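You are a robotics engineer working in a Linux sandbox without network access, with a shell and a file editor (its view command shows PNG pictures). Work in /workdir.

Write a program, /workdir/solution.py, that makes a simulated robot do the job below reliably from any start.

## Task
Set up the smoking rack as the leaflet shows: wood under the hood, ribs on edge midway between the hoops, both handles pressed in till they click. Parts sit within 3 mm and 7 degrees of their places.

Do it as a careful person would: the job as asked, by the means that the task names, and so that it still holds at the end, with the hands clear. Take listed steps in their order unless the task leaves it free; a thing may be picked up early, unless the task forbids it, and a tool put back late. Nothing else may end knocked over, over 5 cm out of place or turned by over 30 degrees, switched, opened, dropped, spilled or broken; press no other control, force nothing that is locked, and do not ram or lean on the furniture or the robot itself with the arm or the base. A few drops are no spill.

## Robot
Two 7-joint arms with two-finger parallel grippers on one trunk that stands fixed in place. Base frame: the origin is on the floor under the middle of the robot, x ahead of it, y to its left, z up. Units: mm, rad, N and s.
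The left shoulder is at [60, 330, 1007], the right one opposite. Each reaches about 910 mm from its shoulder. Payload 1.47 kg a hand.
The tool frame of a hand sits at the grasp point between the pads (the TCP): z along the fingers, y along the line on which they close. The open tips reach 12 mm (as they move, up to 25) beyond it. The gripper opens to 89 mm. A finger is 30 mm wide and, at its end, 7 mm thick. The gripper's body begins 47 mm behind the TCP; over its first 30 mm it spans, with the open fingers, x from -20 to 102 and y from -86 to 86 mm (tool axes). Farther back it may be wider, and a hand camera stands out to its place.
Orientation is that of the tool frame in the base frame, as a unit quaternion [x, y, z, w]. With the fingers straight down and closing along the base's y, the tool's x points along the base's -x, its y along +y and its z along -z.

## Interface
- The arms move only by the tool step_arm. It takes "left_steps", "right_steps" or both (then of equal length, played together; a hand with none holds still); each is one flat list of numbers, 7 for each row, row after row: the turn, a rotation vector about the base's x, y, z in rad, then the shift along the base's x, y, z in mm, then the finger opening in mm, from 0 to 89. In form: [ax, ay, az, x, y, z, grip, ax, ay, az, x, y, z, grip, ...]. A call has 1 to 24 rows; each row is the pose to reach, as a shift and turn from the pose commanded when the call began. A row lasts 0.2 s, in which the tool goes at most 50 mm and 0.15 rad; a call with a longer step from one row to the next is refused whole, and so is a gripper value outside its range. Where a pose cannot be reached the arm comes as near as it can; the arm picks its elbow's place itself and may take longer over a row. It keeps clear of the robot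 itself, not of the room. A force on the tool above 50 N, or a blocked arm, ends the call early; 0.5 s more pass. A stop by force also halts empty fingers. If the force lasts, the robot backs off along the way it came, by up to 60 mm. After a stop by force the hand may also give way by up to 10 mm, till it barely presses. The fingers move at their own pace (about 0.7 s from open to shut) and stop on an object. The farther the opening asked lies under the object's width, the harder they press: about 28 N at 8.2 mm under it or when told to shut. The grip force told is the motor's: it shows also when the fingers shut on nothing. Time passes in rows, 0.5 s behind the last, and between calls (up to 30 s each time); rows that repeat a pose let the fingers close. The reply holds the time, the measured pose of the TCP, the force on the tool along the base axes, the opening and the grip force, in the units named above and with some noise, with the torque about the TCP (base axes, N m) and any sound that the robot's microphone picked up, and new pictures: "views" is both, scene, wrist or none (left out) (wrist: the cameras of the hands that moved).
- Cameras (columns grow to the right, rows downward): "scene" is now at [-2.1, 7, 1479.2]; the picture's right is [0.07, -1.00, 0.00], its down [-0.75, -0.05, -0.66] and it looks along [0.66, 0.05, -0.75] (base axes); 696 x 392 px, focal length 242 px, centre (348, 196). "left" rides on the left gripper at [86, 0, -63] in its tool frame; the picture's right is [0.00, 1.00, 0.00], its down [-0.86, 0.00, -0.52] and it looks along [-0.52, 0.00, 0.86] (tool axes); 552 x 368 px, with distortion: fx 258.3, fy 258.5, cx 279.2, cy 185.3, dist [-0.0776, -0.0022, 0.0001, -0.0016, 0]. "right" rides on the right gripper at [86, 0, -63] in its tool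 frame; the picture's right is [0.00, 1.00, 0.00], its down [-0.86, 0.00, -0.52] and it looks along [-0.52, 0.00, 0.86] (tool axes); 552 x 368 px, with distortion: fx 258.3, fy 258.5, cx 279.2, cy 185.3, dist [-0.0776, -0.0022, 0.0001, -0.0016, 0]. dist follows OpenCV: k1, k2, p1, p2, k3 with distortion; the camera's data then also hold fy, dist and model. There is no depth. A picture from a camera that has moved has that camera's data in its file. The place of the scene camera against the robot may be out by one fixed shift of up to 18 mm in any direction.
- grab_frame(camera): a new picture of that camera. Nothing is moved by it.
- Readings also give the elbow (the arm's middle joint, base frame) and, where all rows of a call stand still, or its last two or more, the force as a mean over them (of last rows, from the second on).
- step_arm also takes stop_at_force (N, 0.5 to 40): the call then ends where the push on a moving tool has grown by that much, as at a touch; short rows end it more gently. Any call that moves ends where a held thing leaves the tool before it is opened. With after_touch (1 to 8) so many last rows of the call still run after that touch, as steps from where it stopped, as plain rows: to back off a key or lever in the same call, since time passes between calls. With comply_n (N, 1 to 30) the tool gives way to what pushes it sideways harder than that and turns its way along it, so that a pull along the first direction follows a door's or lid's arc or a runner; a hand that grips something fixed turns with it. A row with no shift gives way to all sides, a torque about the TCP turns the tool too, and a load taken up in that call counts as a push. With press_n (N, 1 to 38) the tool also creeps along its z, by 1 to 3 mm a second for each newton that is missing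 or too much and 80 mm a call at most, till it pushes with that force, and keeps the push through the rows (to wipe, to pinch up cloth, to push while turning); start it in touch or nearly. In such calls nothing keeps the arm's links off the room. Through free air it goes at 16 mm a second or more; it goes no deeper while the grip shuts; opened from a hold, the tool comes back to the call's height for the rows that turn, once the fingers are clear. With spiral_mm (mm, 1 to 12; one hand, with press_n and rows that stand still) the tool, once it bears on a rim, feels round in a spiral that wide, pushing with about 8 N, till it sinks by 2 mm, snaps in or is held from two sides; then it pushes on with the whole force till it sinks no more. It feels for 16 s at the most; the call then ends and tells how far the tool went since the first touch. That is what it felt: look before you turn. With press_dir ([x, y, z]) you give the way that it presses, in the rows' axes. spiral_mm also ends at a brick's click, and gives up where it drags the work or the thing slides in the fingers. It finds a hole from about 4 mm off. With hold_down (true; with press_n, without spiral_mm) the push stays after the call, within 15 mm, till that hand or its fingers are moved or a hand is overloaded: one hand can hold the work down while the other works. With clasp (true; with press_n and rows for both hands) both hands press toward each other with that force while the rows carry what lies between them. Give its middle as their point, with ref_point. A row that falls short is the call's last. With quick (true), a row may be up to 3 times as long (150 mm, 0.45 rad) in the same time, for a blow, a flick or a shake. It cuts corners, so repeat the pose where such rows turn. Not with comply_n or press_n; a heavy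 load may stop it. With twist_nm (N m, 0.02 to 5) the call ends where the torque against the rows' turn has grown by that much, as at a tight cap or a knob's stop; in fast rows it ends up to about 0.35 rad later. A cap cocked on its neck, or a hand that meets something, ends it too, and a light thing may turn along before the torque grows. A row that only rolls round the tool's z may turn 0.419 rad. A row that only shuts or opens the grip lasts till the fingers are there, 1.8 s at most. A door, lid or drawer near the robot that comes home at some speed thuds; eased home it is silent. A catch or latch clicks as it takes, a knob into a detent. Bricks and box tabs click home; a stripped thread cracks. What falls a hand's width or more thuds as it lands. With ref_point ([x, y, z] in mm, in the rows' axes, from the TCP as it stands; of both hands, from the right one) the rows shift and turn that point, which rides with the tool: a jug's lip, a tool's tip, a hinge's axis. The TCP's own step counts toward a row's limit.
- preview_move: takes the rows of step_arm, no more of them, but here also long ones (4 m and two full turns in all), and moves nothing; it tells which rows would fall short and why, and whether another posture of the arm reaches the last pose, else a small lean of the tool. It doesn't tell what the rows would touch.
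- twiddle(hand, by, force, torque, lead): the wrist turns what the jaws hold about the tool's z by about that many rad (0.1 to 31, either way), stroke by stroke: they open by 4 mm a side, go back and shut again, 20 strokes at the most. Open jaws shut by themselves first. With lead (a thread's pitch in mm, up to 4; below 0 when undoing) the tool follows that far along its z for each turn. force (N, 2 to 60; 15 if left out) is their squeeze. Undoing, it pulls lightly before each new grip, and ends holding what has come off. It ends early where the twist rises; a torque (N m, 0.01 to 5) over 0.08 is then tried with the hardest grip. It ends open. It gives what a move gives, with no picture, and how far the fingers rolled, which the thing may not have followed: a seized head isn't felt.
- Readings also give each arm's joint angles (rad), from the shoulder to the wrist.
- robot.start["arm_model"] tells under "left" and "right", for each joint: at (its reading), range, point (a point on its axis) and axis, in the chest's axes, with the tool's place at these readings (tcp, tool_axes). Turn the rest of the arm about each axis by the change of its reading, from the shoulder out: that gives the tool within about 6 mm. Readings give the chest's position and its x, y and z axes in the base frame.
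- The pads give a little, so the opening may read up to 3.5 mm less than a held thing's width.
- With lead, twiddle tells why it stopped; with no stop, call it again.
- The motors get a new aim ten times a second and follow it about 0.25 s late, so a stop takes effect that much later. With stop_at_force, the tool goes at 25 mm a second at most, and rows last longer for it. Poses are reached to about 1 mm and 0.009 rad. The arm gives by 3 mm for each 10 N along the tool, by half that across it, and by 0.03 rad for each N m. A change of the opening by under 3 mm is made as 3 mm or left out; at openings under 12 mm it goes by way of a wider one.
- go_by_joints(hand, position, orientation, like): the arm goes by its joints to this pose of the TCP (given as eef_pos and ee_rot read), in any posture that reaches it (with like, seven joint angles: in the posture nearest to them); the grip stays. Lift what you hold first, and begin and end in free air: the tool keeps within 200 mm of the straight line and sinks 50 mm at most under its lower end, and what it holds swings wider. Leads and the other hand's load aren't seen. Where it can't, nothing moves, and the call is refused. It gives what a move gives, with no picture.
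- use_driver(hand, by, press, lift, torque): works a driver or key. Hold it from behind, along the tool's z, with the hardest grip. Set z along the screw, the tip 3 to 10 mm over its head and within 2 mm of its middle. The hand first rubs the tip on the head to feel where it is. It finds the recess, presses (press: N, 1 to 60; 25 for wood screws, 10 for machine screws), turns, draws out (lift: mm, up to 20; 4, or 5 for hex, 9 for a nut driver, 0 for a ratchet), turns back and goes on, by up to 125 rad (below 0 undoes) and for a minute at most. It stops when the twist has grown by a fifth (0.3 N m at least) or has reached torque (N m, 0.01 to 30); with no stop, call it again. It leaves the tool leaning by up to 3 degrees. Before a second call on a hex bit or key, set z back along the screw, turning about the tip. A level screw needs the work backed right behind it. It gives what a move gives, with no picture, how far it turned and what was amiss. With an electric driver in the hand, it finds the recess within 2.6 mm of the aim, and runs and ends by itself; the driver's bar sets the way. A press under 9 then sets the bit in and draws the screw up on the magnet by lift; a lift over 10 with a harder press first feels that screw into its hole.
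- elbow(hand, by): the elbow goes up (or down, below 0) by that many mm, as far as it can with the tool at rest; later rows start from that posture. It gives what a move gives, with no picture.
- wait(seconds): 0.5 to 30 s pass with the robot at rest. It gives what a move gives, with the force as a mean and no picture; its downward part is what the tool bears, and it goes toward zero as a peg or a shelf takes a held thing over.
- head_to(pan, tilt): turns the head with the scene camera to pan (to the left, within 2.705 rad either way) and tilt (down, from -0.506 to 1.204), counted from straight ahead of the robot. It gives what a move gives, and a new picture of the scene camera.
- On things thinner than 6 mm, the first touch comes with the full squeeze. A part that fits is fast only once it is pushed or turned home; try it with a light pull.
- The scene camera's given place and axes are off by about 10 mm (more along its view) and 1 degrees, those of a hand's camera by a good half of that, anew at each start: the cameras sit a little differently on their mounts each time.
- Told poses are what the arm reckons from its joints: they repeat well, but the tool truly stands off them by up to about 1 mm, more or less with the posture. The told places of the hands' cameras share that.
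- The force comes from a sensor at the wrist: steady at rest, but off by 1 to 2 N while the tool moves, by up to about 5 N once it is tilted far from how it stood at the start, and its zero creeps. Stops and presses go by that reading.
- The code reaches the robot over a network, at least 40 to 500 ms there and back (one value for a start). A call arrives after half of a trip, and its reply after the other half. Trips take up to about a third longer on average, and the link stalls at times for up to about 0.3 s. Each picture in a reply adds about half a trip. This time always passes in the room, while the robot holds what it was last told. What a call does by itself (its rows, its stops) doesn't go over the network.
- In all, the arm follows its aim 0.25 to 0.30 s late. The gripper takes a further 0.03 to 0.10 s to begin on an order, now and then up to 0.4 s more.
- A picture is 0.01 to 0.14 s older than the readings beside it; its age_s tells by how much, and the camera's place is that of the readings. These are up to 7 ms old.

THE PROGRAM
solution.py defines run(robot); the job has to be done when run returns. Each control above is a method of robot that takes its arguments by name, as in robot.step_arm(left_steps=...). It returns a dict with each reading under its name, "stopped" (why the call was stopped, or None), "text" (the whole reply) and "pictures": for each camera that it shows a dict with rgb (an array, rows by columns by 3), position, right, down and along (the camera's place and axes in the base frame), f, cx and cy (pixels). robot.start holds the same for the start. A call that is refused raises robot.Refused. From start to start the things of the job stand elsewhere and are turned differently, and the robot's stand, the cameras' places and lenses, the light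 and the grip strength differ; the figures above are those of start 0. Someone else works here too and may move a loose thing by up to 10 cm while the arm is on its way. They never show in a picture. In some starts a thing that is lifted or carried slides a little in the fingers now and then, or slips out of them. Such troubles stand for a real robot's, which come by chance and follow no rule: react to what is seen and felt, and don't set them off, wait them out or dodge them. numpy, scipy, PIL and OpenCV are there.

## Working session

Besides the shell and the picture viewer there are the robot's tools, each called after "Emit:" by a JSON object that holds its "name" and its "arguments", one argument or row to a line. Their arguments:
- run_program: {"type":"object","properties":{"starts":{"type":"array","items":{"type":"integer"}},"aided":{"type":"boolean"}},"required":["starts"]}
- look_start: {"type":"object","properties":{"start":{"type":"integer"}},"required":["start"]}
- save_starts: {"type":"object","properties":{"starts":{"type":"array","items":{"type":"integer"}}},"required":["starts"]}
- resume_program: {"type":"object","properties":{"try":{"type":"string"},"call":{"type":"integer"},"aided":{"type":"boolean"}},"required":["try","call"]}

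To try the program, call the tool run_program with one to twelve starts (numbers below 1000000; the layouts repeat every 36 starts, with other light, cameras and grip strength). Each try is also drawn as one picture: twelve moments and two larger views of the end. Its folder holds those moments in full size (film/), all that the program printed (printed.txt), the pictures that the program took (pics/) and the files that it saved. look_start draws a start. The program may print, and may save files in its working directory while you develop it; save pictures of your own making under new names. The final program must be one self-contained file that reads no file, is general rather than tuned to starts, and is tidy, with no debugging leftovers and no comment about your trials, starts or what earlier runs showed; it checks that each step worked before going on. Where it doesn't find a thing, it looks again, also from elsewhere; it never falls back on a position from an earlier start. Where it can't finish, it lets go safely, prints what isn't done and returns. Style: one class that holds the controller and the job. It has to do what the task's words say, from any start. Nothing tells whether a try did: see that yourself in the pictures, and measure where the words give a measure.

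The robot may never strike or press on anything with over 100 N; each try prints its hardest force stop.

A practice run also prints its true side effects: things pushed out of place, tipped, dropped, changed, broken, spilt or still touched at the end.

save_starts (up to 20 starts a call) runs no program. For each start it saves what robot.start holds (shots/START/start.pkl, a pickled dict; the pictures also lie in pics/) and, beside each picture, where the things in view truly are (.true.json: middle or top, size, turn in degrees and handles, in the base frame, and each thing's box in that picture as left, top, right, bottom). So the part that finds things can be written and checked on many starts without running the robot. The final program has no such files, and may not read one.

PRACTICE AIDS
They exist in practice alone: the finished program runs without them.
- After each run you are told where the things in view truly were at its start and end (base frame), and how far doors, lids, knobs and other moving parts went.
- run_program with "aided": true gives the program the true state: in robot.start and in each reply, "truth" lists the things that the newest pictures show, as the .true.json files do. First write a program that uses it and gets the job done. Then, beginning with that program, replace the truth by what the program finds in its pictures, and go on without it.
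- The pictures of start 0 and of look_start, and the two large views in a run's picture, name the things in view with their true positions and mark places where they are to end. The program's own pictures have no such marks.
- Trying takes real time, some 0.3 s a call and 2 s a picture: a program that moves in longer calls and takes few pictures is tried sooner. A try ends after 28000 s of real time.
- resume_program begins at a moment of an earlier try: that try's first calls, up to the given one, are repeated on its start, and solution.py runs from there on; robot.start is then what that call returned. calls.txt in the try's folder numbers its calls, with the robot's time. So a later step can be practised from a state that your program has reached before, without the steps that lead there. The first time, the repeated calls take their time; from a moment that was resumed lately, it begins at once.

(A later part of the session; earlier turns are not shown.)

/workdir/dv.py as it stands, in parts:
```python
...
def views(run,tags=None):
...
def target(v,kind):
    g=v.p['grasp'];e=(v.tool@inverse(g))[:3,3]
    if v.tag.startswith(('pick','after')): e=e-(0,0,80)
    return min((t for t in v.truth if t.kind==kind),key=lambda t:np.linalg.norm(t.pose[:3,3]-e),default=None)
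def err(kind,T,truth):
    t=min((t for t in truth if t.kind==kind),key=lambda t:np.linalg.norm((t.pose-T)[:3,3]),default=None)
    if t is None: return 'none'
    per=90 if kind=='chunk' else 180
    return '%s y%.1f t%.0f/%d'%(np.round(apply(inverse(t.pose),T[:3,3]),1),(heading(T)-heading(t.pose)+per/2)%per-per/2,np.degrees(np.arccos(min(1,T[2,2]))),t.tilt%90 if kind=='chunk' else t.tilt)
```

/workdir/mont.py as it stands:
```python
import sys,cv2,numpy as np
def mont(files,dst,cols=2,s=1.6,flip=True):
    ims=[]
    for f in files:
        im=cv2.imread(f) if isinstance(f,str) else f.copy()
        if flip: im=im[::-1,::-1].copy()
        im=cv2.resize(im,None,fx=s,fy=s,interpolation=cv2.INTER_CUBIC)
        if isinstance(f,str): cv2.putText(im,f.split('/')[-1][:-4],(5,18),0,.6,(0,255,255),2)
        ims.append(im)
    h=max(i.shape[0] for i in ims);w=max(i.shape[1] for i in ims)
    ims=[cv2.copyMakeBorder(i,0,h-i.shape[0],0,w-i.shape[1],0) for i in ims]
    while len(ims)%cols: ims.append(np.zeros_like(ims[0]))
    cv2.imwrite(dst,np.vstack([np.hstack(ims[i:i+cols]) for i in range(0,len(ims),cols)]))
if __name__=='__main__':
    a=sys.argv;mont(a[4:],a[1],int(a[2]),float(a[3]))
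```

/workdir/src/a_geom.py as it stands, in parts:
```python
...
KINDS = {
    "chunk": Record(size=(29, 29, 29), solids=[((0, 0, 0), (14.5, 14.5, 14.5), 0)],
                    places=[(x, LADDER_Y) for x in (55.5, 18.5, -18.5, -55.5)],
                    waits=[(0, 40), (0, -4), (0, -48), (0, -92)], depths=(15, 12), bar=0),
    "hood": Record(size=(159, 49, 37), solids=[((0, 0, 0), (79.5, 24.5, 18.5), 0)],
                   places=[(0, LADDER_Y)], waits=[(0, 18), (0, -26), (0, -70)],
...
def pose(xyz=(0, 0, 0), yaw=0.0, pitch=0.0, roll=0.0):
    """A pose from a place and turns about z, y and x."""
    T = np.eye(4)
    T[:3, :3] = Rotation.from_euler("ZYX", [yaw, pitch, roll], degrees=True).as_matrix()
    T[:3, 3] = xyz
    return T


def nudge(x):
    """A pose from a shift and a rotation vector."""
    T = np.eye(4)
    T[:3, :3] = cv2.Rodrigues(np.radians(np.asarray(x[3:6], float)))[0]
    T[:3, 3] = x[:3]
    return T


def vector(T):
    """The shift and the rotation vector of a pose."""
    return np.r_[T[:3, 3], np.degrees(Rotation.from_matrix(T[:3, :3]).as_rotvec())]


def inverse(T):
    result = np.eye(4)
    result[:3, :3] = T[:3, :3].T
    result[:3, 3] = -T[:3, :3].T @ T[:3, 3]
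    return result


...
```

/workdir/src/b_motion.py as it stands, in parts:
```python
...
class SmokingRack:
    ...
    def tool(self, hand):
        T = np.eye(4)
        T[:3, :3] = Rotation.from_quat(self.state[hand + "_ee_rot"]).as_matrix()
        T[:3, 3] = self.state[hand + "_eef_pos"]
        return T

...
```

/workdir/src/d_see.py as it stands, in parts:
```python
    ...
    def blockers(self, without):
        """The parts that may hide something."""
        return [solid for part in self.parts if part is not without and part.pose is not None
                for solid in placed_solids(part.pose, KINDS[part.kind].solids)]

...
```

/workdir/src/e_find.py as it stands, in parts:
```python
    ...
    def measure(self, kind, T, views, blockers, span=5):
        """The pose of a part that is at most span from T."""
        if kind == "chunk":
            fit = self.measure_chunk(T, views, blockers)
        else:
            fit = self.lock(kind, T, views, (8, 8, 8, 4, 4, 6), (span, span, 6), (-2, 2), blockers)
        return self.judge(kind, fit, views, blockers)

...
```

```bash
cd /workdir; cat src/x_aided.py; cat dv.py; cat t7.py; cat show.py
```

```text
    NAME={'hickory chunk':'chunk','smoke hood':'hood','wire hoop':'hoop','rib portion':'rib','carrying handle':'handle','smoking pan':'pan'}
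    def truth(s,cam=None):
        if cam: 
            r=s.robot.grab_frame(camera=cam);s.state['truth']=r['truth']
            p=dict(r['pictures'][cam]);p.update(hand=cam,tag=s.tag,truth=r['truth'],tcp=s.state[cam+'_eef_pos'],quat=s.state[cam+'_ee_rot'],open=s.opening(cam));p['grasp']=getattr(s,'gt',None);s.log.append(p)
        return [Record(kind=s.NAME[t['name']],pose=pose(t['centre'],t['yaw']+90),tilt=t['tilt'],t=t) for t in s.state['truth'] if t['name'] in s.NAME]
    def nearest(s,kind,p,cam=None):
        T=s.truth(cam)
        for t in T:
            if t.kind=='pan': s.pan=pose((*t.pose[:2,3],740),heading(t.pose))
        T=[t for t in T if t.kind==kind]
        t=min(T,key=lambda t:np.linalg.norm(t.pose[:3,3]-p)) if T else None
        if kind=='handle' and len(T)<2 and (t is None or np.linalg.norm(t.pose[:3,3]-p)>35): return Record(pose=pose(p,heading(t.pose) if t else 0),tilt=-1)
        return t
    def run(s):
        import pickle
        s.log=[];global print;f=open('notes.txt','w');import builtins;print=lambda *a:builtins.print(*a,file=f,flush=True)
        try: s.job()
        except Setback as e: print('SETBACK',e,s.state['stopped'],s.state['text'])
        pickle.dump(s.log,open('log.pkl','wb'))
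    def inhand(s,m,tag,cam=None):
        exp=s.tool(m.hand)@inverse(m.grasp.tool)
        t=s.nearest(m.part.kind,exp[:3,3],cam)
        if t is None: print('   LOST',tag,s.opening(m.hand),s.sounds);return None
        d=apply(inverse(exp),t.pose[:3,3])
        if np.abs(d).max()>1.9 or (t.tilt%90 and m.part.kind!='chunk' and t.tilt>2) or s.sounds or s.state['stopped']:
            print('   EVENT',m.part.kind,tag,'t',s.state['t'],'d',d.round(1),'tilt',t.tilt,'z',t.pose[2,3],'open',s.opening(m.hand),s.sounds,s.state['stopped']);s.sounds=[]
        return d
    def job(s):
        for h in SIDE:
            g=tool_pose((540,430*SIDE[h],980),lean=20);s.call('go_by_joints',hand=h,position=g[:3,3].tolist(),orientation=Rotation.from_matrix(g[:3,:3]).as_quat().tolist(),like=s.posture(h,g).tolist())
        s.tag='survey'
        for h in SIDE:
            for x,y in ((560,470),(700,470),(700,220),(560,220),(640,20)):
                s.swing(h,tool_pose((x,y*SIDE[h],960),lean=31))
                for t in s.truth(h):
                    if t.kind=='pan': s.pan=pose((*t.pose[:2,3],740),heading(t.pose))
                    elif not any(np.linalg.norm((q.pose-t.pose)[:3,3])<10 for q in s.parts): t.place=None;s.parts.append(t)
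            s.tag='cal'
            c=s.pan[:3,3]+(0,60*SIDE[h],15);az=np.degrees(np.arctan2(c[1]-330*SIDE[h],c[0]-60))
            for yaw,lean,d in ((0,31,210),(55,25,190),(0,50,190),(-55,25,190),(0,8,170),(0,31,150)):
                T=tool_pose((0,0,0),az*.6+yaw,lean);eye=apply(T,(86,0,-63));look=T[:3,:3]@(-.34,0,.94)
                T[:3,3]=c-d*look-eye
                while stretch(h,T)>630: T[:3,3]-=10*np.array([np.cos(np.radians(az)),np.sin(np.radians(az)),0])
                s.swing(h,T);s.truth(h)
            s.tag='survey';s.rest(h)
        H=[q for q in s.parts if q.kind=='handle']
        if len(H)==1: s.parts.append(Record(kind='handle',pose=shifted(H[0].pose,44*H[0].pose[:3,1]*np.sign(H[0].pose[1,1])),place=None))
        print([sum(q.kind==k for q in s.parts) for k in KINDS])
        for kind,K in KINDS.items():
          for _ in range(12):
            m=s.next_move(kind)
            if m is None: break
            s.gt=m.grasp.tool;h=m.hand;w=K.size[1];part=m.part
            s.rest(OTHER[h])
            at=m.source@m.grasp.tool;away=m.source[:3,:3]@m.grasp.away
            s.grip[h]=89;back=at[:3,0]*(1,1,0)
            s.tag='pick '+kind;s.travel(h,shifted(at,100*UP-60*back+35*at[:3,1]*(1,1,0)));s.truth(h);s.move(h,shifted(at,65*UP-25*back),hold=1)
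            t=s.nearest(kind,part.pose[:3,3],h)
            if np.linalg.norm((t.pose-part.pose)[:3,3])>2.5:
                print('   MOVED',kind,part.pose[:3,3].round(),t.pose[:3,3]);part.pose=t.pose;continue
            s.grip[h]=m.opening;s.move(h,shifted(at,40*away));s.settle(h,shifted(at,40*away))
            t=s.nearest(kind,part.pose[:3,3])
            if np.linalg.norm((t.pose-part.pose)[:3,3])>2.5:
                print('   MOVED late',kind,part.pose[:3,3].round(),t.pose[:3,3]);part.pose=t.pose;continue
            if s.move(h,at,step=8,hold=1,stop_at_force=6): 
                t=s.nearest(kind,part.pose[:3,3]);print('   descent stopped',kind,(t.pose-part.pose)[:3,3]);s.shift(h,50*UP);part.pose=t.pose;continue
            s.tag='at '+kind;s.truth(h)
            s.set_grip(h,w-10);gf=s.state[h+'_gripper_force']
            s.tag='grip '+kind;s.inhand(m,'grip',h if kind=='hoop' else None)
            s.shift(h,25*UP,step=6);s.inhand(m,'up')
            part.pose=None
            goal=s.pan@m.goal@m.grasp.tool
            lift={'chunk':22,'hood':42,'hoop':24,'rib':60,'handle':24}[kind]
            s.tag='hover '+kind
            s.travel(h,shifted(goal,lift*UP),hang=m.grasp.tool[2,3]+K.size[2]/2+4)
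            d=s.inhand(m,'hover',h)
            if d is None or np.abs(d).max()>25:
                s.tag='lost';s.grip[h]=89;s.move(h,shifted(s.tool(h),90*UP));s.truth(h);s.rest(h)
                print('   now',[(t.t['centre'],t.t['yaw'],t.tilt) for t in s.truth() if t.kind==kind]);continue
            if kind in('hoop','handle') and (np.abs(d).max()>1.9 or np.random.rand()<.3):
                o=OTHER[h];s.tag='side '+kind;T=tool_pose((0,0,0),-65*SIDE[o],62);eye=apply(T,(86,0,-63));look=T[:3,:3]@(-.34,0,.94)
                T[:3,3]=(s.pan@m.goal)[:3,3]+15*UP-230*look-eye
                if stretch(o,T)<630 and not s.swing(o,shifted(T,(0,60*SIDE[o],60))): s.move(o,T,hold=1);s.truth(o);s.log[-1]['holder']=s.tool(h);s.move(o,shifted(T,(0,60*SIDE[o],60)))
                s.rest(o)
            goal=s.pan@m.goal@pose(-d*(np.abs(d)>1.2))@m.grasp.tool
            s.settle(h,shifted(goal,lift*UP));zero=s.force(h)
            end={'rib':5,'hoop':6}.get(kind,0)
            st=s.shift(h,(end-lift)*UP,step=4,stop_at_force=4 if kind!='hoop' else 7)
            line='%s %s lean %d roll %d grip %.0f  dz %.1f %s'%(kind,h,m.grasp.lean,m.grasp.roll,gf,s.tool(h)[2,3]-goal[2,3],'stop' if st else '')
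            if kind=='hoop':
                s.rows(h,[(0,)*6]*12,press_n=16,press_dir=[0,0,-1],comply_n=2)
                line+=' pressed dz %.1f F %s'%(s.tool(h)[2,3]-goal[2,3],(s.force(h)-zero).round(1))
            s.unload(h,zero)
            s.set_grip(h,max(14,w+6));s.shift(h,40*(s.pan@m.goal)[:3,:3]@m.grasp.away)
            part.pose=s.pan@m.goal;part.place=m.place
            if kind=='handle' and m.place:
                s.set_grip(h,0)
                g=next(g for g in s.grasps[kind] if g.lean==m.grasp.lean and g.roll==m.grasp.roll and g.offset==0)
                top=part.pose@pose((0,0,44))@pose(roll=g.roll)@tool_pose(lean=g.lean)@pose((12,0,-finger_length(0)))
                s.settle(h,shifted(top,8*UP));zero=s.force(h)
                for f in (10,16,22,28,33,38):
                    s.rows(h,[(0,)*6]*10,press_n=f,press_dir=[0,0,-1],comply_n=2)
                    line+='\n      f %d d %s F %s %s %s'%(f,(s.tool(h)-top)[:3,3].round(1),(s.force(h)-zero).round(1),s.sounds,s.state['stopped'] or '')
                    if s.sounds: s.sounds=[];break
                s.unload(h,zero);s.shift(h,30*UP)
            s.tag='after '+kind;s.grip[h]=89;s.move(h,shifted(goal,90*UP-30*back),hold=1)
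            t=s.nearest(kind,part.pose[:3,3],h)
            print(line,'->',apply(inverse(s.pan@s.seat(kind,m.goal[:2,3])),t.pose[:3,3]).round(1),t.tilt,s.sounds or '');s.sounds=[]
        for h in SIDE: s.rest(h)

def run(robot):
    SmokingRack(robot).run()
import pickle,glob,time,sys
from mont import mont
exec(''.join(open('src/'+f+'.py').read() for f in ('a_geom','a_vision','a_edges','b_motion','c_plan','d_see','e_find')))
np.set_printoptions(precision=2,suppress=True,linewidth=170)
NAME={'hickory chunk':'chunk','smoke hood':'hood','wire hoop':'hoop','rib portion':'rib','carrying handle':'handle','smoking pan':'pan','hoop board':'board'}
def views(run,tags=None):
    S=SmokingRack(Record(start={}));V=[]
    for i,p in enumerate(pickle.load(open(glob.glob(f'runs/*{run}/log.pkl')[-1],'rb'))):
        if tags and not p['tag'].startswith(tags) and p['tag']!='cal': continue
        T=pose(p['tcp']);T[:3,:3]=Rotation.from_quat(p['quat']).as_matrix()
        v=S.develop(p,p['hand'],T,p['open']);v.tag=p['tag'];v.i=i;v.p=p
        v.truth=[Record(kind=NAME[t['name']],pose=pose(t['centre'],t['yaw']+90),tilt=t['tilt'],place=None) for t in p['truth'] or [] if t['name'] in NAME]
        for t in v.truth:
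            if t.kind=='pan': t.pose[2,3]=740
        V.append(v)
    try: S.mount=pickle.load(open(f'mounts/{run}.pkl','rb'))
    except FileNotFoundError: pass
    for h in SIDE: S.balance(h,[v for v in V if v.tag=='cal' and v.hand==h])
    return S,[v for v in V if not tags or v.tag.startswith(tags)]
def draw(S,v,items,s=2,box=None,blockers=(),text=None):
    im=cv2.resize(np.ascontiguousarray(v.p['rgb'][...,::-1]),None,fx=s,fy=s,interpolation=cv2.INTER_CUBIC);U=[]
    for kind,T in items:
        rows,_=S.visible(v,kind,T,list(blockers));uv=pixels(v,apply(inverse(S.camera(v))@T,rows[:,:3]));U.append(uv)
        for q,c in zip((uv+.5)*s-.5,rows[:,6]): cv2.circle(im,(int(q[0]*16),int(q[1]*16)),12,(0,255,0) if c else (255,0,255),-1,cv2.LINE_AA,4)
    if isinstance(box,int):
        c=pixels(v,apply(inverse(S.camera(v)),items[0][1][:3,3]));x,y=np.clip(c-box/2,0,[552-box,368-box]);box=(x,y,x+box,y+box)
    if box is not None: im=im[int(box[1]*s):int(box[3]*s),int(box[0]*s):int(box[2]*s)].copy()
    if text: cv2.putText(im,text,(3,13),0,.45,(0,255,255),1)
    return im
def rect(S,v,T,hx,hy,s):
    X,Y=np.meshgrid(np.arange(-hx,hx,1/s),np.arange(hy,-hy,-1/s))
    im=cv2.remap(np.ascontiguousarray(v.p['rgb'][...,::-1]),pixels(v,apply(inverse(S.camera(v))@T,np.dstack([X,Y,0*X]))),None,cv2.INTER_CUBIC)
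    for x in range(-(hx//10)*10,hx,10):
        for y in range(-(hy//10)*10,hy,10): cv2.circle(im,(int((x+hx)*s),int((hy-y)*s)),2 if x==y==0 else 1,(0,255,0),-1)
    return im
def target(v,kind):
    g=v.p['grasp'];e=(v.tool@inverse(g))[:3,3]
    if v.tag.startswith(('pick','after')): e=e-(0,0,80)
    return min((t for t in v.truth if t.kind==kind),key=lambda t:np.linalg.norm(t.pose[:3,3]-e),default=None)
def err(kind,T,truth):
    t=min((t for t in truth if t.kind==kind),key=lambda t:np.linalg.norm((t.pose-T)[:3,3]),default=None)
    if t is None: return 'none'
    per=90 if kind=='chunk' else 180
    return '%s y%.1f t%.0f/%d'%(np.round(apply(inverse(t.pose),T[:3,3]),1),(heading(T)-heading(t.pose)+per/2)%per-per/2,np.degrees(np.arccos(min(1,T[2,2]))),t.tilt%90 if kind=='chunk' else t.tilt)
from dv import *
for run in sys.argv[1:]:
    S,V=views(run,('survey',));tr=V[0].truth;print(run)
    t0=time.time();f=S.hunt_fixture('board',[v for v in V if v.hand=='left'][1:3],24)
    print(' board %.2f %.2f'%(f.score,f.seen),err('hoop',f.pose@pose((0,-115,35)),tr),err('hoop',f.pose@pose((0,29,35)),tr),err('handle',f.pose@pose((0,71,54)),tr),'%.0fs'%(time.time()-t0))
    for kind in('rib','hood','chunk'):
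        t0=time.time();R=S.hunt(kind,V,S.blockers(None))
        print('',kind,'%.0fs'%(time.time()-t0),len(S.dbg),'rej',np.array(sorted([f.score for f in S.dbg if not f.good])[-3:]))
        for f in R: print('    %.2f %.1f %.2f'%(f.score,f.seen,f.fill),err(kind,f.pose,tr))
        S.parts+=[Record(kind=kind,pose=f.pose) for f in R[:len(KINDS[kind].places)]]
import sys,pickle,cv2,glob
from mont import mont
def load(r): return pickle.load(open(glob.glob(f'runs/{r}/log.pkl')[0],'rb'))
def lab(p,t):
    im=p['rgb'][...,::-1].copy();cv2.putText(im,t,(4,14),0,.5,(0,255,255),1);return im
if __name__=='__main__':
    cols=int(sys.argv[1]);sc=float(sys.argv[2]);ims=[];C={}
    for a in sys.argv[3:]:
        r,tag,i=a.split(':');L=C.setdefault(r,None) or load('*'+r);C[r]=L
        S=[(j,p) for j,p in enumerate(L) if p['tag'].replace(' ','_').startswith(tag)]
        for k in i.split(','): j,p=S[int(k)];ims.append(lab(p,f"{r} {j} {p['tag']}"))
    mont(ims,'v/a.png',cols,sc,False)
```

View /workdir/start0/pics/000_scene.png

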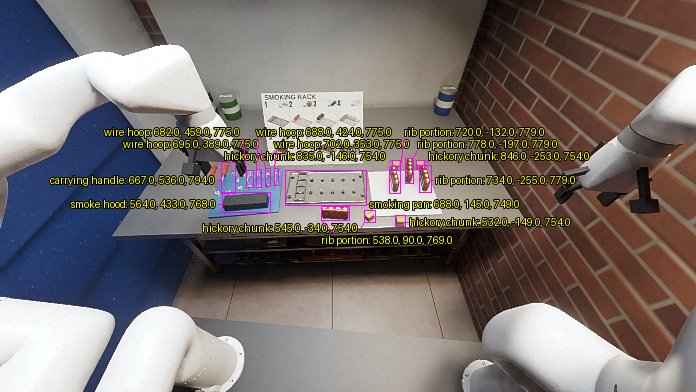

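```bash
cd /workdir; cat mont.py; ls runs | tail -20; ls runs/012_start36; python3 show.py 4 0.7 start36:pick_chunk:0,1 start36:at_chunk:0 start36:hover_chunk:0 start36:pick_hood:1 start36:at_hood:0 start36:hover_hood:0 start36:after_hood:0 start36:pick_hoop:1 start36:at_hoop:0 start36:hover_hoop:1 start36:after_hoop:1 start36:pick_rib:1 start36:at_rib:0 start36:hover_rib:1 start36:after_rib:1 start36:pick_handle:1 start36:at_handle:0 start36:hover_handle:0 start36:after_handle:0
```

```text
import sys,cv2,numpy as np
def mont(files,dst,cols=2,s=1.6,flip=True):
    ims=[]
    for f in files:
        im=cv2.imread(f) if isinstance(f,str) else f.copy()
        if flip: im=im[::-1,::-1].copy()
        im=cv2.resize(im,None,fx=s,fy=s,interpolation=cv2.INTER_CUBIC)
        if isinstance(f,str): cv2.putText(im,f.split('/')[-1][:-4],(5,18),0,.6,(0,255,255),2)
        ims.append(im)
    h=max(i.shape[0] for i in ims);w=max(i.shape[1] for i in ims)
    ims=[cv2.copyMakeBorder(i,0,h-i.shape[0],0,w-i.shape[1],0) for i in ims]
    while len(ims)%cols: ims.append(np.zeros_like(ims[0]))
    cv2.imwrite(dst,np.vstack([np.hstack(ims[i:i+cols]) for i in range(0,len(ims),cols)]))
if __name__=='__main__':
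    a=sys.argv;mont(a[4:],a[1],int(a[2]),float(a[3]))
004_start0
005_start1
005_start12
005_start6
006_start1
007_start1
008_start1
009_start1
010_start3
011_start3
012_start36
012_start38
012_start41
012_start42
012_start48
012_start66
calls.txt
film
film.png
log.pkl
notes.txt
pics
printed.txt
solution.py
```

View /workdir/v/a.png

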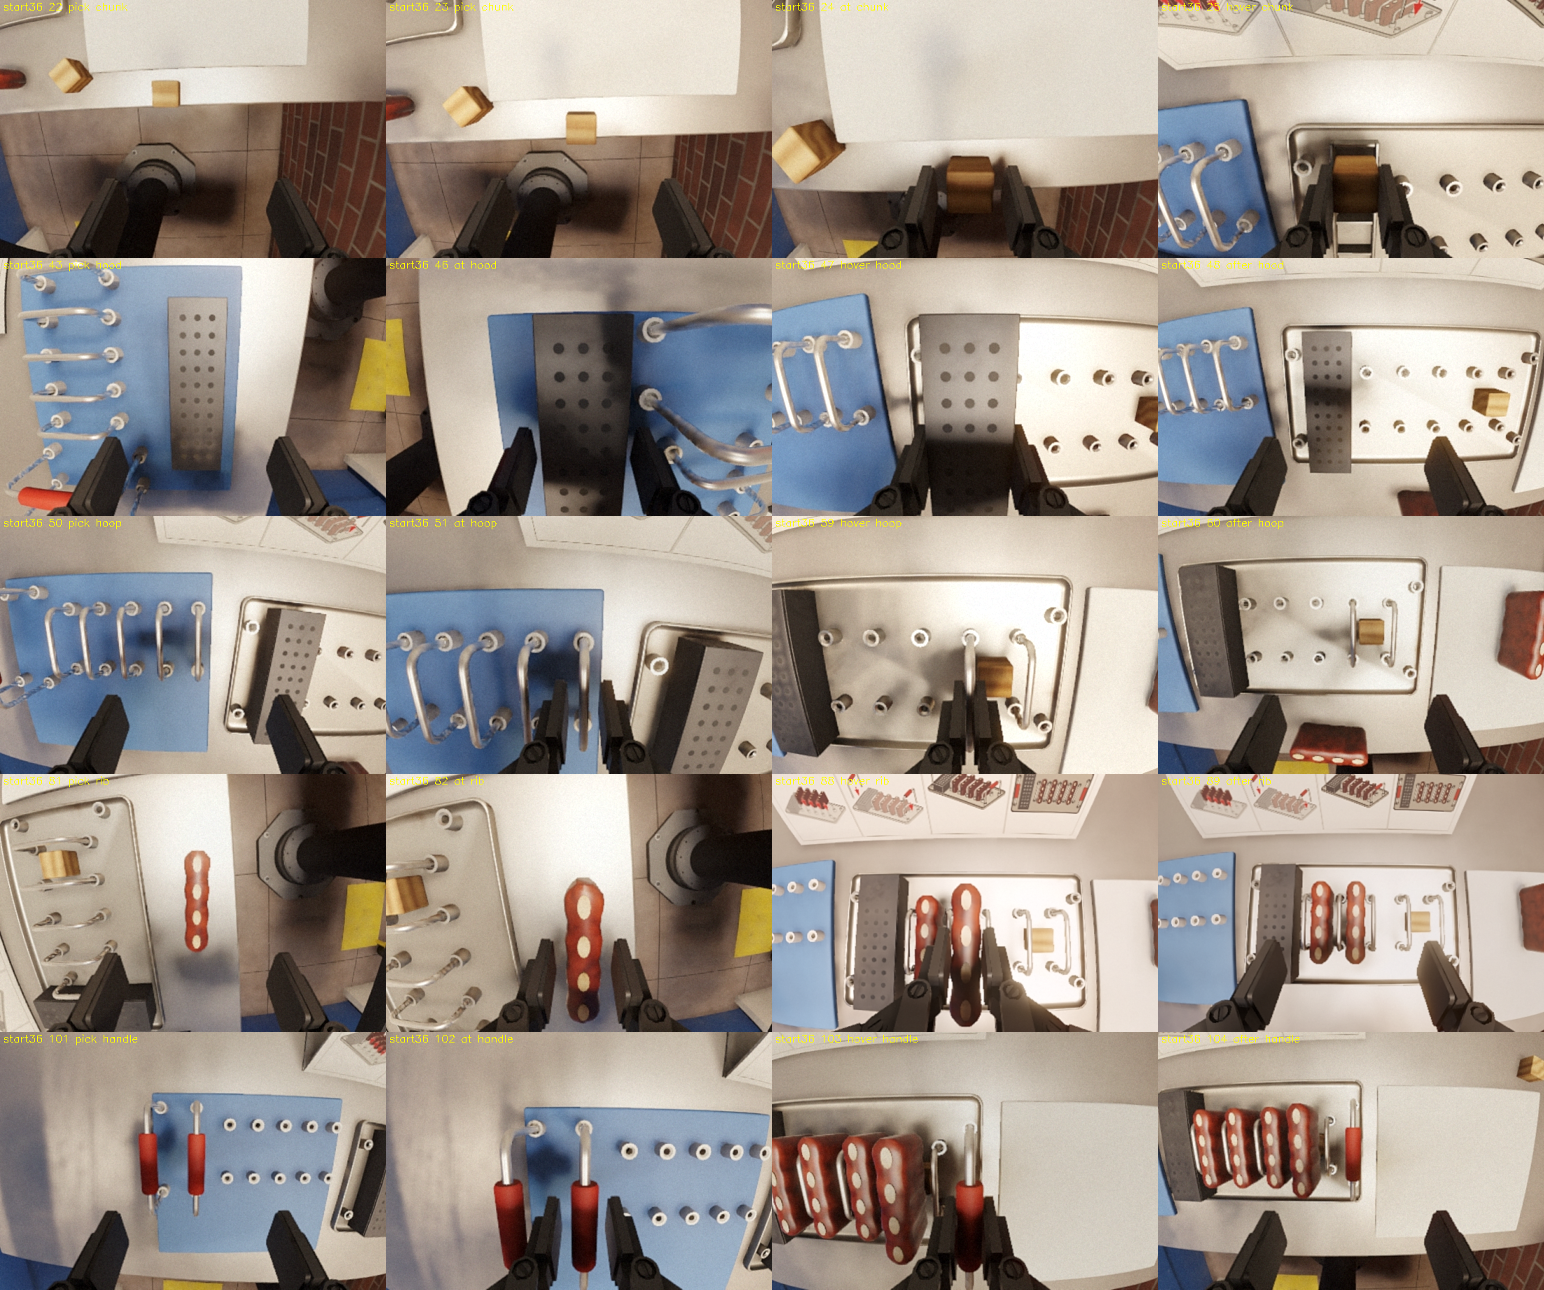

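```bash
cd /workdir; cat > t8.py <<'EOF'
from dv import *
def setparts(S,v): S.parts=[Record(kind=t.kind,pose=t.pose) for t in v.truth if t.kind in KINDS]
rng=np.random.default_rng(0)
mode=sys.argv[1];kinds=sys.argv[2].split(',')
for run in sys.argv[3:]:
    S,V=views(run,('pick','at','hover','after','grip'));print(run)
    for j,v in enumerate(V):
        tag,kind=v.tag.split()
        if kind not in kinds or tag!=mode: continue
        t=target(v,kind)
        if t is None: continue
        setparts(S,v);me=next(p for p in S.parts if p.pose is t.pose);B=S.blockers(me);t0=time.time()
        if mode=='pick':
            if V[j-1].tag!=v.tag: continue
            T=t.pose@nudge(rng.normal(size=6)*(2,2,1,0,0,2))
            f=S.measure(kind,T,[V[j-1],v],B)
        elif mode=='after':
            T=t.pose@nudge(rng.normal(size=6)*(1,1,1,0,0,1))
            f=S.measure(kind,T,[v],B)
        elif mode=='at':
            T=t.pose@nudge(rng.normal(size=6)*(1,1,0,0,0,1))
            f=S.fit(kind,T,[v],(3,3,1,1,1,3),B,(6,4,3,2));f.fill=0
        elif mode in('hover','grip'):
            T=v.tool@inverse(v.p['grasp'])
            f=S.fit(kind,T,[v],(6,.6,6,1,12,1),[],(8,6,4,3,2));f.fill=0
        sd=np.sqrt(np.diag(np.linalg.inv(f.information)))
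        print('  %3d %s %.2f seen %.1f fill %.2f'%(v.i,kind,f.score,f.seen,f.fill),err(kind,f.pose,[t]),'sd',sd.round(1),'%.1fs'%(time.time()-t0), (vector(inverse(T)@f.pose).round(1) if mode in('hover','grip') else ''))
EOF
python3 t8.py pick chunk,hood,hoop,rib,handle start36 start42
```

```text
start36
   23 chunk 0.85 seen 2.0 fill 0.98 [ 0.1 -0.4 -1.9] y-0.5 t3/0 sd [0.2 0.2 0.7 0.8 0.8 0.7] 0.2s 
   28 chunk 0.83 seen 2.0 fill 0.98 [-1.2 -0.1 -1.7] y-0.2 t4/0 sd [0.2 0.2 0.7 0.8 0.7 0.7] 0.2s 
   33 chunk 0.83 seen 2.0 fill 0.98 [-0.1  0.2 -2.5] y0.8 t1/0 sd [0.2 0.2 1.  0.7 0.6 0.8] 0.3s 
   38 chunk 0.85 seen 2.0 fill 0.98 [-0.   0.4 -0.6] y-0.2 t3/0 sd [0.2 0.2 0.8 0.7 0.7 0.7] 0.2s 
   43 hood 0.69 seen 2.0 fill 1.00 [ 0.  -0.4  0. ] y-0.2 t1/0 sd [0.1 0.1 0.2 0.3 0.2 0.1] 0.2s 
   44 hood 0.39 seen 2.0 fill 1.00 [-0.6 -0.1  0.4] y0.3 t0/0 sd [0.1 0.1 0.2 0.3 0.3 0.1] 0.2s 
   45 hood 0.73 seen 2.0 fill 1.00 [-0.4 -0.1  0.1] y0.2 t0/0 sd [0.1 0.1 0.2 0.3 0.2 0.1] 0.2s 
   50 hoop 0.43 seen 2.0 fill 1.00 [ 0.8 -0.5 -1. ] y1.8 t4/0 sd [0.4 0.3 1.3 0.7 2.6 0.3] 0.1s 
   56 hoop 0.51 seen 2.0 fill 1.00 [ 1.4 -0.3 -4. ] y-0.5 t4/0 sd [0.4 0.3 1.  0.8 2.1 0.3] 0.1s 
   62 hoop 0.48 seen 2.0 fill 1.00 [ 0.5 -2.1  4. ] y0.0 t1/0 sd [0.3 0.2 1.1 0.6 2.  0.2] 0.1s 
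   69 hoop 0.48 seen 2.0 fill 1.00 [1.9 0.2 0.3] y-1.1 t5/0 sd [0.4 0.2 1.3 0.6 2.3 0.2] 0.1s 
   75 hoop 0.50 seen 2.0 fill 1.00 [ 4.2 -2.8  4.9] y0.3 t1/0 sd [0.2 0.3 1.2 0.9 1.5 0.3] 0.1s 
   81 rib 0.58 seen 2.0 fill 0.59 [0.2 0.5 1.9] y-0.2 t0/0 sd [0.3 0.3 0.5 0.6 0.8 0.2] 0.1s 
   86 rib 0.66 seen 2.0 fill 0.71 [-0.3 -0.1  1.4] y-0.1 t0/0 sd [0.3 0.4 0.6 0.8 0.8 0.2] 0.1s 
   91 rib 0.64 seen 2.0 fill 0.66 [ 0.2 -0.6  2.1] y-0.0 t0/0 sd [0.3 0.5 0.5 1.  0.8 0.2] 0.1s 
   96 rib 0.63 seen 2.0 fill 0.65 [-0.2 -0.7  1.3] y-0.1 t1/0 sd [0.3 0.5 0.5 1.2 0.9 0.2] 0.1s 
  101 handle 0.57 seen 2.0 fill 0.98 [ 0.7  0.3 -1.2] y-0.3 t3/0 sd [0.2 0.1 0.6 0.2 0.4 0.1] 0.1s 
  106 handle 0.59 seen 2.0 fill 0.98 [ 0.4 -0.2 -0.1] y-0.6 t1/0 sd [0.2 0.1 0.5 0.2 0.5 0.1] 0.1s 
start42
   23 chunk 0.87 seen 2.0 fill 0.98 [-0.4  0.5 -1.9] y-0.1 t2/0 sd [0.2 0.2 0.7 0.7 0.7 0.7] 0.2s 
   28 chunk 0.77 seen 2.0 fill 0.98 [ 0.2 -0.3 -1.1] y0.2 t3/0 sd [0.2 0.2 0.8 0.8 0.7 0.8] 0.2s 
   33 chunk 0.79 seen 2.0 fill 0.98 [ 1.   0.5 -1.5] y31.8 t1/0 sd [0.2 0.2 0.7 0.8 0.7 0.7] 0.2s 
   38 chunk 0.81 seen 2.0 fill 0.98 [-0.3 -0.2 -3.4] y0.5 t27/30 sd [0.1 0.4 0.6 0.7 0.7 0.7] 0.2s 
   43 hood 0.67 seen 1.9 fill 1.00 [-0.9 -0.7  0.2] y0.2 t1/0 sd [0.1 0.1 0.3 0.3 0.3 0.1] 0.2s 
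   48 hoop 0.49 seen 2.0 fill 1.00 [-0.1 -0.5 -0.3] y1.7 t2/0 sd [0.3 0.2 1.5 0.7 2.1 0.2] 0.1s 
   54 hoop 0.56 seen 2.0 fill 1.00 [  2.9   1.4 -11.4] y-0.4 t1/0 sd [0.5 0.2 1.4 0.7 2.7 0.2] 0.1s 
   60 hoop 0.55 seen 2.0 fill 1.00 [ 1.5 -0.6 -6.3] y-0.8 t3/0 sd [0.4 0.2 1.2 0.6 2.2 0.2] 0.1s 
   66 hoop 0.52 seen 2.0 fill 1.00 [ 4.7 -1.  -6.9] y-1.5 t4/0 sd [0.3 0.2 1.2 0.7 2.1 0.2] 0.1s 
   72 hoop 0.47 seen 2.0 fill 1.00 [-0.6  0.7 -7.6] y-1.1 t1/0 sd [0.3 0.3 1.4 1.2 1.9 0.4] 0.1s 
   78 rib 0.65 seen 2.0 fill 0.73 [-0.1 -0.   1.7] y-0.2 t0/0 sd [0.3 0.3 0.5 0.7 0.8 0.2] 0.1s 
   83 rib 0.61 seen 2.0 fill 0.64 [-0.  -0.8  1.3] y-0.3 t2/0 sd [0.3 0.4 0.5 0.8 0.7 0.2] 0.1s 
   88 rib 0.52 seen 2.0 fill 0.67 [0.4 0.7 2.9] y0.1 t1/0 sd [0.3 0.3 0.5 0.6 0.8 0.2] 0.1s 
   93 rib 0.60 seen 2.0 fill 0.67 [-0.1 -1.7  0.7] y0.0 t2/0 sd [0.3 0.3 0.5 0.7 0.7 0.2] 0.1s 
   98 handle 0.67 seen 2.0 fill 0.93 [ 0.7  0.5 -0.3] y-0.6 t2/0 sd [0.1 0.2 0.4 0.4 0.3 0.1] 0.1s 
  103 handle 0.66 seen 2.0 fill 0.98 [ 1.4  0.3 -2.1] y-0.2 t2/0 sd [0.3 0.1 0.5 0.2 0.5 0.1] 0.1s 
```

```bash
cd /workdir; python3 t8.py hover chunk,hood,hoop,rib,handle start36 start42 | cut -c1-150; cat runs/012_start42/notes.txt | grep -v '^   *f '
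```

```text
start36
   25 chunk 0.45 seen 0.8 fill 0.00 [ 0.8  0.1 -1.2] y-0.4 t1/0 sd [0.5 0.2 0.9 0.8 0.6 0.7] 0.0s [-0.5 -0.4 -0.8  0.2 -0.8 -0.3]
   30 chunk 0.47 seen 0.8 fill 0.00 [-0.7 -0.6 -2.1] y-0.5 t0/0 sd [0.5 0.2 1.2 0.8 0.6 0.7] 0.0s [-2.  -0.6 -1.9  0.4  0.2 -0. ]
   35 chunk 0.71 seen 0.8 fill 0.00 [-0.3 -0.6 -1. ] y0.7 t1/0 sd [0.3 0.2 0.9 0.8 0.6 0.6] 0.0s [ 0.1 -0.6 -0.6  0.3  0.6 -0.2]
   40 chunk 0.04 seen 0.5 fill 0.00 [-34.5  -0.1  23.5] y0.2 t6/0 sd [2.  0.5 5.2 1.  6.8 1. ] 0.0s [ 3.5 -0.   1.2  0.  -6.   0. ]
   47 hood 0.54 seen 0.7 fill 0.00 [ 0.1 -0.8  0.3] y0.3 t1/0 sd [0.1 0.2 0.1 0.5 0.2 0.1] 0.0s [-0.6 -0.4  0.3  0.3  0.4  0.3]
   53 hoop 0.55 seen 0.8 fill 0.00 [-5.9 -1.3  5.8] y-0.8 t23/0 sd [4.7 0.2 3.5 0.5 6.1 0.2] 0.0s [ -4.7  -0.9   5.9   1.4 -23.4  -0.3]
   59 hoop 0.53 seen 0.7 fill 0.00 [-5.2 -0.2  5.6] y-0.3 t19/1 sd [4.6 0.2 4.  0.5 7.2 0.2] 0.0s [ -5.2  -0.8   5.6   1.4 -18.5  -0.2]
   65 hoop 0.48 seen 0.8 fill 0.00 [-4.5 -0.3  6.7] y-0.7 t28/1 sd [5.2 0.2 2.9 0.5 5.1 0.2] 0.0s [ -3.4  -0.4   5.7   1.7 -27.7  -0.2]
   72 hoop 0.52 seen 0.8 fill 0.00 [ 0.9 -0.8  1.4] y0.3 t2/0 sd [2.3 0.2 3.8 0.6 7.2 0.2] 0.0s [ 1.3 -0.7  0.9  0.7  1.4  0.2]
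   78 hoop 0.57 seen 0.6 fill 0.00 [-1.1 -0.6 -5.4] y1.1 t1/1 sd [1.  0.5 2.2 0.8 2.3 0.4] 0.0s [-1.7 -0.3 -5.3  0.  -0.5  1.1]
   83 rib 0.49 seen 0.9 fill 0.00 [ 1.2  0.4 -1.1] y0.1 t1/0 sd [0.4 0.2 0.5 0.5 0.4 0.1] 0.0s [-1.3 -0.  -1.   0.4  0.9  0.1]
   88 rib 0.43 seen 0.9 fill 0.00 [-0.  -0.5  0.7] y0.3 t1/1 sd [0.3 0.3 0.5 0.7 1.  0.2] 0.0s [-0.6 -0.3 -0.4  0.2  0.9  0.3]
   93 rib 0.57 seen 0.9 fill 0.00 [ 0.1 -0.5  0.3] y0.5 t1/1 sd [0.3 0.3 0.5 0.7 0.7 0.2] 0.0s [ 0.8 -0.5 -4.5  0.3  0.3  0. ]
   98 rib 0.57 seen 0.9 fill 0.00 [-0.2 -0.8  0.1] y0.5 t0/1 sd [0.4 0.3 0.5 0.7 0.7 0.1] 0.0s [-0.4 -0.7 -0.6  0.4  0.7  0.4]
  103 handle 0.41 seen 0.9 fill 0.00 [-2.1  0.1 -2.1] y0.3 t1/0 sd [1.3 0.2 1.  0.3 1.5 0.1] 0.0s [-1.2 -0.3 -2.2  0.4 -0.6  0.3]
  108 handle 0.39 seen 0.6 fill 0.00 [ -53.8 -284.4   20. ] y-4.5 t7/2 sd [1.5 0.2 5.9 0.5 2.5 0.2] 0.0s [-10.7  -0.3   1.4   1.    6.8   0.5]
start42
   25 chunk 0.59 seen 0.8 fill 0.00 [-1.2 -0.9 -2.2] y-0.3 t2/0 sd [0.4 0.2 0.6 0.8 0.6 0.7] 0.0s [-1.1 -0.4 -1.6  0.1 -1.7 -0.1]
   30 chunk 0.40 seen 0.8 fill 0.00 [ 0.8  0.9 -0.8] y-0.2 t0/0 sd [0.5 0.3 1.1 0.8 0.6 0.7] 0.0s [-0.4 -0.3 -1.5  0.1  0.3 -0.2]
   35 chunk 0.12 seen 1.0 fill 0.00 [1.8 0.3 4.2] y24.1 t2/0 sd [0.7 0.2 1.3 0.9 1.5 0.9] 0.0s [ 0.8  0.2  3.9 -0.1 -1.4  0.4]
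   40 chunk 0.21 seen 1.0 fill 0.00 [-0.6  2.2 -2.4] y2.4 t1/15 sd [0.6 0.2 1.2 0.9 1.2 0.8] 0.0s [ 0.1 -0.4 -7.4 -0.1 -0.9 -0.8]
   45 hood 0.59 seen 0.7 fill 0.00 [-1.   0.3 -1.6] y0.1 t0/0 sd [0.1 0.2 0.3 0.6 0.3 0.1] 0.0s [ 0.9 -0.1 -0.1 -0.1 -0.3  0.3]
   51 hoop 0.65 seen 0.8 fill 0.00 [ 1.2 -0.3  1.5] y-0.3 t6/0 sd [0.4 0.2 2.7 0.5 2.4 0.2] 0.0s [ 0.9  0.3  1.6  0.9 -6.1 -0.1]
   57 hoop 0.55 seen 0.8 fill 0.00 [-7.7  0.3  1.1] y-0.9 t19/1 sd [3.8 0.2 4.1 0.5 7.3 0.2] 0.0s [ -8.3   0.2   1.2   1.4 -19.1  -0.6]
   63 hoop 0.59 seen 0.8 fill 0.00 [ 0.2  0.2 -0.4] y0.0 t2/0 sd [ 4.3  0.2  5.4  0.5 10.8  0.2] 0.0s [ 0.9 -0.3  0.3  0.1  2.2  0. ]
   69 hoop 0.58 seen 1.0 fill 0.00 [-0.5  0.5 -0.3] y0.2 t3/1 sd [ 3.8  0.2  5.2  0.5 10.1  0.2] 0.0s [-0.4  0.1 -0.4  0.1  2.7 -0.1]
   75 hoop 0.57 seen 0.7 fill 0.00 [ 0.3  0.1 -1.2] y-0.9 t2/0 sd [0.9 0.4 1.3 0.7 1.8 0.3] 0.0s [ 1.1  0.4 -1.1 -0.5 -1.8 -0.6]
   80 rib 0.47 seen 0.9 fill 0.00 [ 0.6 -0.2  0.1] y-0.4 t0/0 sd [0.3 0.3 0.5 0.7 0.7 0.1] 0.0s [-0.4 -0.2  0.7  0.1  0.2 -0.3]
   85 rib 0.46 seen 0.9 fill 0.00 [-2.1 -0.5 -3.3] y0.2 t2/0 sd [0.4 0.2 0.5 0.5 0.4 0.2] 0.0s [-2.  -0.3 -2.9 -0.2  1.8 -0.1]
   90 rib 0.46 seen 1.0 fill 0.00 [-0.4 -0.5  0.2] y0.0 t0/0 sd [0.4 0.3 0.5 0.5 0.5 0.1] 0.0s [-0.   0.2  0.1  0.3  0.   0. ]
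   95 rib 0.52 seen 0.9 fill 0.00 [-0.3 -0.6  0.2] y-0.3 t0/1 sd [0.4 0.2 0.5 0.5 0.4 0.1] 0.0s [-0.3  0.6  0.  -0.2 -0.3 -0.2]
  100 handle 0.59 seen 0.6 fill 0.00 [  12.1 -534.8   15.8] y3.7 t1/0 sd [0.2 0.3 0.3 0.6 0.3 0.2] 0.0s [ 0.4 -0.5 -2.3  0.1 -1.6  0.7]
  105 handle 0.46 seen 1.0 fill 0.00 [-1.5 -0.3 -2.1] y-0.2 t1/0 sd [1.3 0.2 1.  0.3 1.5 0.1] 0.0s [-1.2 -0.1 -2.3 -0.1 -0.5 -0.2]
[4, 1, 5, 4, 2]
chunk right lean 18 roll 0 grip 24  dz -0.3  -> [-0.1 -0.8 -0.5] 0 
chunk right lean 18 roll 0 grip 25  dz 0.2  -> [-0.1  0.2 -0.5] 0 
chunk right lean 18 roll 0 grip 27  dz 12.0 stop -> [1.  2.1 4.5] 90 
   EVENT chunk grip t 180.1 d [ 1.3 -2.9 -2.6] tilt 24 z 761.0 open 33.1 [] None
   EVENT chunk up t 182.2 d [ 0.6 -2.8 -4.8] tilt 15 z 780.0 open 31.1 [] None
   EVENT chunk hover t 187.1 d [ 0.5 -2.6 -4.9] tilt 15 z 776.0 open 31.1 [] None
chunk right lean 18 roll 0 grip 28  dz 3.4 stop -> [-1.2  0.1 -0.5] 0 
hood left lean 48 roll 0 grip 28  dz 5.3 stop -> [-0.6  0.2  3.5] 2 
hoop left lean 38 roll 0 grip 27  dz 9.9  pressed dz -1.0 F [-2.3  1.2 16.2] -> [-0.7  0.1  0. ] 1 
hoop left lean 28 roll 0 grip 27  dz 9.0  pressed dz -1.2 F [-0.3 -0.6 14.6] -> [-1.   1.1  0. ] 2 
hoop left lean 18 roll 0 grip 27  dz 10.7  pressed dz -0.6 F [-0.9 -0.2 15.3] -> [-0.4 -0.   0. ] 0 
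hoop left lean 18 roll 0 grip 27  dz 8.8 stop pressed dz -0.6 F [-2.4  1.  15.6] -> [ 1.3 -0.2  0. ] 1 
hoop left lean 18 roll 12 grip 27  dz 11.0 stop pressed dz -0.3 F [-0.3 -0.8 13.8] -> [ 1.  -0.2  0. ] 1 
rib right lean 28 roll 0 grip 24  dz 5.3  -> [ 1.2 -0.2  0. ] 0 
rib right lean 18 roll 0 grip 23  dz 5.2  -> [-0.6 -1.   0. ] 0 
rib right lean 18 roll 0 grip 23  dz 5.1  -> [-0.2  0.   0. ] 0 
rib right lean 18 roll 0 grip 23  dz 4.9  -> [1.1 1.  0. ] 0 
handle left lean 38 roll -24 grip 26  dz 1.1 
handle left lean 18 roll 0 grip 26  dz 1.3 stop
```

```bash
cd /workdir; python3 t8.py at chunk,hood,hoop,rib,handle start36 | cut -c1-100;  python3 t8.py after chunk,hood,hoop,rib,handle start36 | cut -c1-100
```

```text
start36
   24 chunk 0.68 seen 1.0 fill 0.00 [ 0.3  0.  -0.5] y-0.6 t1/0 sd [0.3 0.2 0.5 0.7 0.5 0.7] 0.0s 
   29 chunk 0.63 seen 1.0 fill 0.00 [-1.4 -0.8 -0.4] y0.1 t2/0 sd [0.3 0.2 0.5 0.7 0.5 0.7] 0.0s 
   34 chunk 0.65 seen 1.0 fill 0.00 [-0.9 -0.6 -0.9] y-0.1 t0/0 sd [0.2 0.2 0.6 0.8 0.5 0.7] 0.0s 
   39 chunk 0.57 seen 1.0 fill 0.00 [-0.7 -0.3 -0.8] y0.0 t1/0 sd [0.3 0.2 0.5 0.8 0.7 0.8] 0.0s 
   46 hood 0.51 seen 0.8 fill 0.00 [-0.7 -0.3  0.2] y0.2 t1/0 sd [0.1 0.2 0.1 0.6 0.2 0.1] 0.0s 
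   51 hoop 0.62 seen 1.0 fill 0.00 [-0.9 -0.7  0. ] y-0.2 t0/0 sd [2.3 0.2 1.  0.5 1.  0.2] 0.0s 
   57 hoop 0.75 seen 1.0 fill 0.00 [ 0.8 -1.3 -0.1] y-0.2 t0/0 sd [2.  0.1 1.  0.4 1.  0.1] 0.0s 
   63 hoop 0.29 seen 1.0 fill 0.00 [-2.5  0.7  0.3] y2.0 t2/0 sd [1.6 0.2 1.  0.5 1.  0.2] 0.0s 
   70 hoop 0.66 seen 1.0 fill 0.00 [ 2.6 -0.1 -0.1] y-0.2 t0/0 sd [1.9 0.1 1.  0.4 1.  0.1] 0.0s 
   76 hoop 0.58 seen 1.0 fill 0.00 [ 0.7 -0.9 -0.4] y-0.7 t0/0 sd [0.6 0.3 0.8 0.7 0.9 0.3] 0.0s 
   82 rib 0.52 seen 1.0 fill 0.00 [ 1.1  0.4 -0.3] y-0.1 t1/0 sd [0.4 0.3 0.4 0.7 0.4 0.2] 0.0s 
   87 rib 0.53 seen 1.0 fill 0.00 [-0.3 -0.1  1. ] y-0.1 t0/0 sd [0.3 0.4 0.4 0.8 0.6 0.2] 0.0s 
   92 rib 0.55 seen 1.0 fill 0.00 [ 0.4 -0.7  0.8] y0.0 t0/0 sd [0.3 0.4 0.4 0.8 0.6 0.2] 0.0s 
   97 rib 0.52 seen 1.0 fill 0.00 [-0.3 -0.3  0.8] y-0.2 t0/0 sd [0.3 0.4 0.4 0.8 0.6 0.2] 0.0s 
  102 handle 0.50 seen 1.0 fill 0.00 [-2.1  0.6 -2.4] y-0.1 t2/0 sd [0.5 0.3 0.4 0.5 0.6 0.1] 0.0s 
  107 handle 0.55 seen 1.0 fill 0.00 [-2.   1.4 -2.4] y0.0 t3/0 sd [0.5 0.3 0.4 0.4 0.6 0.1] 0.0s 
start36
   26 chunk 0.58 seen 1.0 fill 0.96 [-3.3 -0.1 18.1] y-1.5 t10/0 sd [1.2 0.3 2.4 1.4 5.4 1.3] 0.2s 
   31 chunk 0.69 seen 1.0 fill 0.96 [ 1.8 -2.2  4.9] y0.7 t1/0 sd [0.5 0.3 2.3 0.8 0.9 1.1] 0.2s 
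   36 chunk 0.80 seen 1.0 fill 0.96 [ 0.1  0.4 -0.1] y0.1 t0/0 sd [0.3 0.3 2.5 1.  0.8 1.2] 0.2s 
   48 hood 0.67 seen 1.0 fill 1.00 [-0.2 -0.8  0.1] y-0.2 t1/0 sd [0.2 0.3 0.4 1.  0.3 0.1] 0.1s 
   54 hoop 0.56 seen 1.0 fill 1.00 [ 0.9  0.  -1.5] y-2.0 t2/1 sd [0.3 0.4 6.1 1.2 2.4 0.4] 0.0s 
   60 hoop 0.63 seen 1.0 fill 1.00 [ 0.6  0.5 -0.2] y1.0 t1/1 sd [1.  0.3 8.  1.  3.1 0.4] 0.0s 
   67 hoop 0.60 seen 1.0 fill 1.00 [ 1.3 -0.2  0.8] y0.2 t2/0 sd [0.4 0.4 7.5 1.1 2.4 0.4] 0.1s 
   73 hoop 0.70 seen 1.0 fill 1.00 [ 2.4 -0.9  0.3] y-0.1 t1/2 sd [0.5 0.3 7.5 1.  2.6 0.3] 0.1s 
   79 hoop 0.69 seen 1.0 fill 1.00 [ 1.4  0.8 -3.9] y-0.3 t3/0 sd [0.6 0.5 2.9 1.3 2.6 0.4] 0.1s 
   84 rib 0.56 seen 1.0 fill 0.47 [-1.   0.2  2.2] y0.0 t0/0 sd [0.6 0.4 1.2 0.7 0.9 0.3] 0.1s 
   89 rib 0.73 seen 1.0 fill 0.58 [-0.4  0.5  2.4] y0.0 t1/0 sd [0.6 0.9 1.  2.  1.5 0.2] 0.1s 
   94 rib 0.66 seen 1.0 fill 0.57 [-0.4 -0.5  2.5] y0.2 t1/0 sd [0.6 1.  1.1 2.1 1.7 0.3] 0.1s 
   99 rib 0.67 seen 1.0 fill 0.62 [-0.1 -0.3  1.7] y0.4 t1/0 sd [0.5 0.8 0.8 1.8 1.3 0.2] 0.1s 
  104 handle 0.65 seen 1.0 fill 0.96 [-0.1 -0.8 -7.6] y-0.2 t3/0 sd [0.5 0.2 1.2 0.4 0.9 0.2] 0.1s 
```

```bash
cd /workdir; df -h . | tail -1; du -sh runs; ls runs/012_start36/pics | head -8; ls runs/012_start36/pics | wc -l; cat runs/012_start36/pics/$(ls runs/012_start36/pics | grep json | sed -n 8p) | tr -d ' \n' | cut -c1-700; echo; head -12 runs/012_start36/calls.txt | cut -c1-200; tail -2 runs/012_start36/calls.txt | cut -c1-200; cat src/plan_test.py
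```

```text
/dev/vda        252G  2.4G   79G   3% /
850M	runs
000_left.json
000_left.png
000_right.json
000_right.png
000_scene.json
000_scene.png
005_left.json
005_left.png
226
{"position":[681.9,19.0,1058.8],"right":[-0.0017,-1.0,-0.0022],"down":[-1.0,0.0017,0.0041],"along":[-0.0041,0.0022,-1.0],"f":258.3,"cx":279.2,"cy":185.3,"fy":258.5,"dist":[-0.0776,-0.0022,0.0001,-0.0016,0],"model":"radial","age_s":0.03}

1 3.7 s go_by_joints
2 7.1 s go_by_joints
3 8.4 s go_by_joints
4 8.6 s grab_frame
5 10.4 s go_by_joints
6 10.6 s grab_frame
7 12.5 s go_by_joints
8 12.7 s grab_frame
9 14.4 s go_by_joints
10 14.6 s grab_frame
11 16.5 s go_by_joints
12 16.7 s grab_frame
479 680.0 s grab_frame
480 681.6 s go_by_joints
import sys,pickle,time
sys.path.insert(0,'src')
exec(open('src/a_geom.py').read())
exec('class P:\n'+open('src/c_plan.py').read())
NAME={'hickory chunk':'chunk','smoke hood':'hood','wire hoop':'hoop','rib portion':'rib','carrying handle':'handle'}
L=pickle.load(open('layouts.pkl','rb'))
for s in map(int,sys.argv[1:]) if len(sys.argv)>1 else range(36):
    p=P();p.parts=[];p.grasps={k:grasps(k) for k in KINDS};p.bases=[]
    for t in L[s]:
        if t['name']=='smoking pan': p.pan=pose((*t['centre'][:2],740),t['yaw']+90)
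        elif t['name'] in NAME: p.parts.append(Record(kind=NAME[t['name']],pose=pose(t['centre'],t['yaw']+90),place=None))
    H=[q for q in p.parts if q.kind=='handle']
    if len(H)==1: p.parts.append(Record(kind='handle',pose=H[0].pose@pose((0,44,0)),place=None))
    t0=time.time();out=[]
    for kind in KINDS:
        o=kind+':'
        while any(q.kind==kind and q.place is None for q in p.parts):
            m=p.next_move(kind)
            if m is None: o+=' FAIL';break
            m.part.pose=p.pan@m.goal;m.part.place=m.place
            g=m.grasp
            o+=' %s%s%d'%('*' if m.place is None else '',m.hand[0].upper(),g.lean)+('r%d'%g.roll if g.roll else '')+('(c%.0f)'%m.room if m.room<3 else '')+('[%.0f]'%m.far if m.far>620 else '')
        out.append(o)
    print(s,' '.join(out),'%.0fs'%(time.time()-t0))
```

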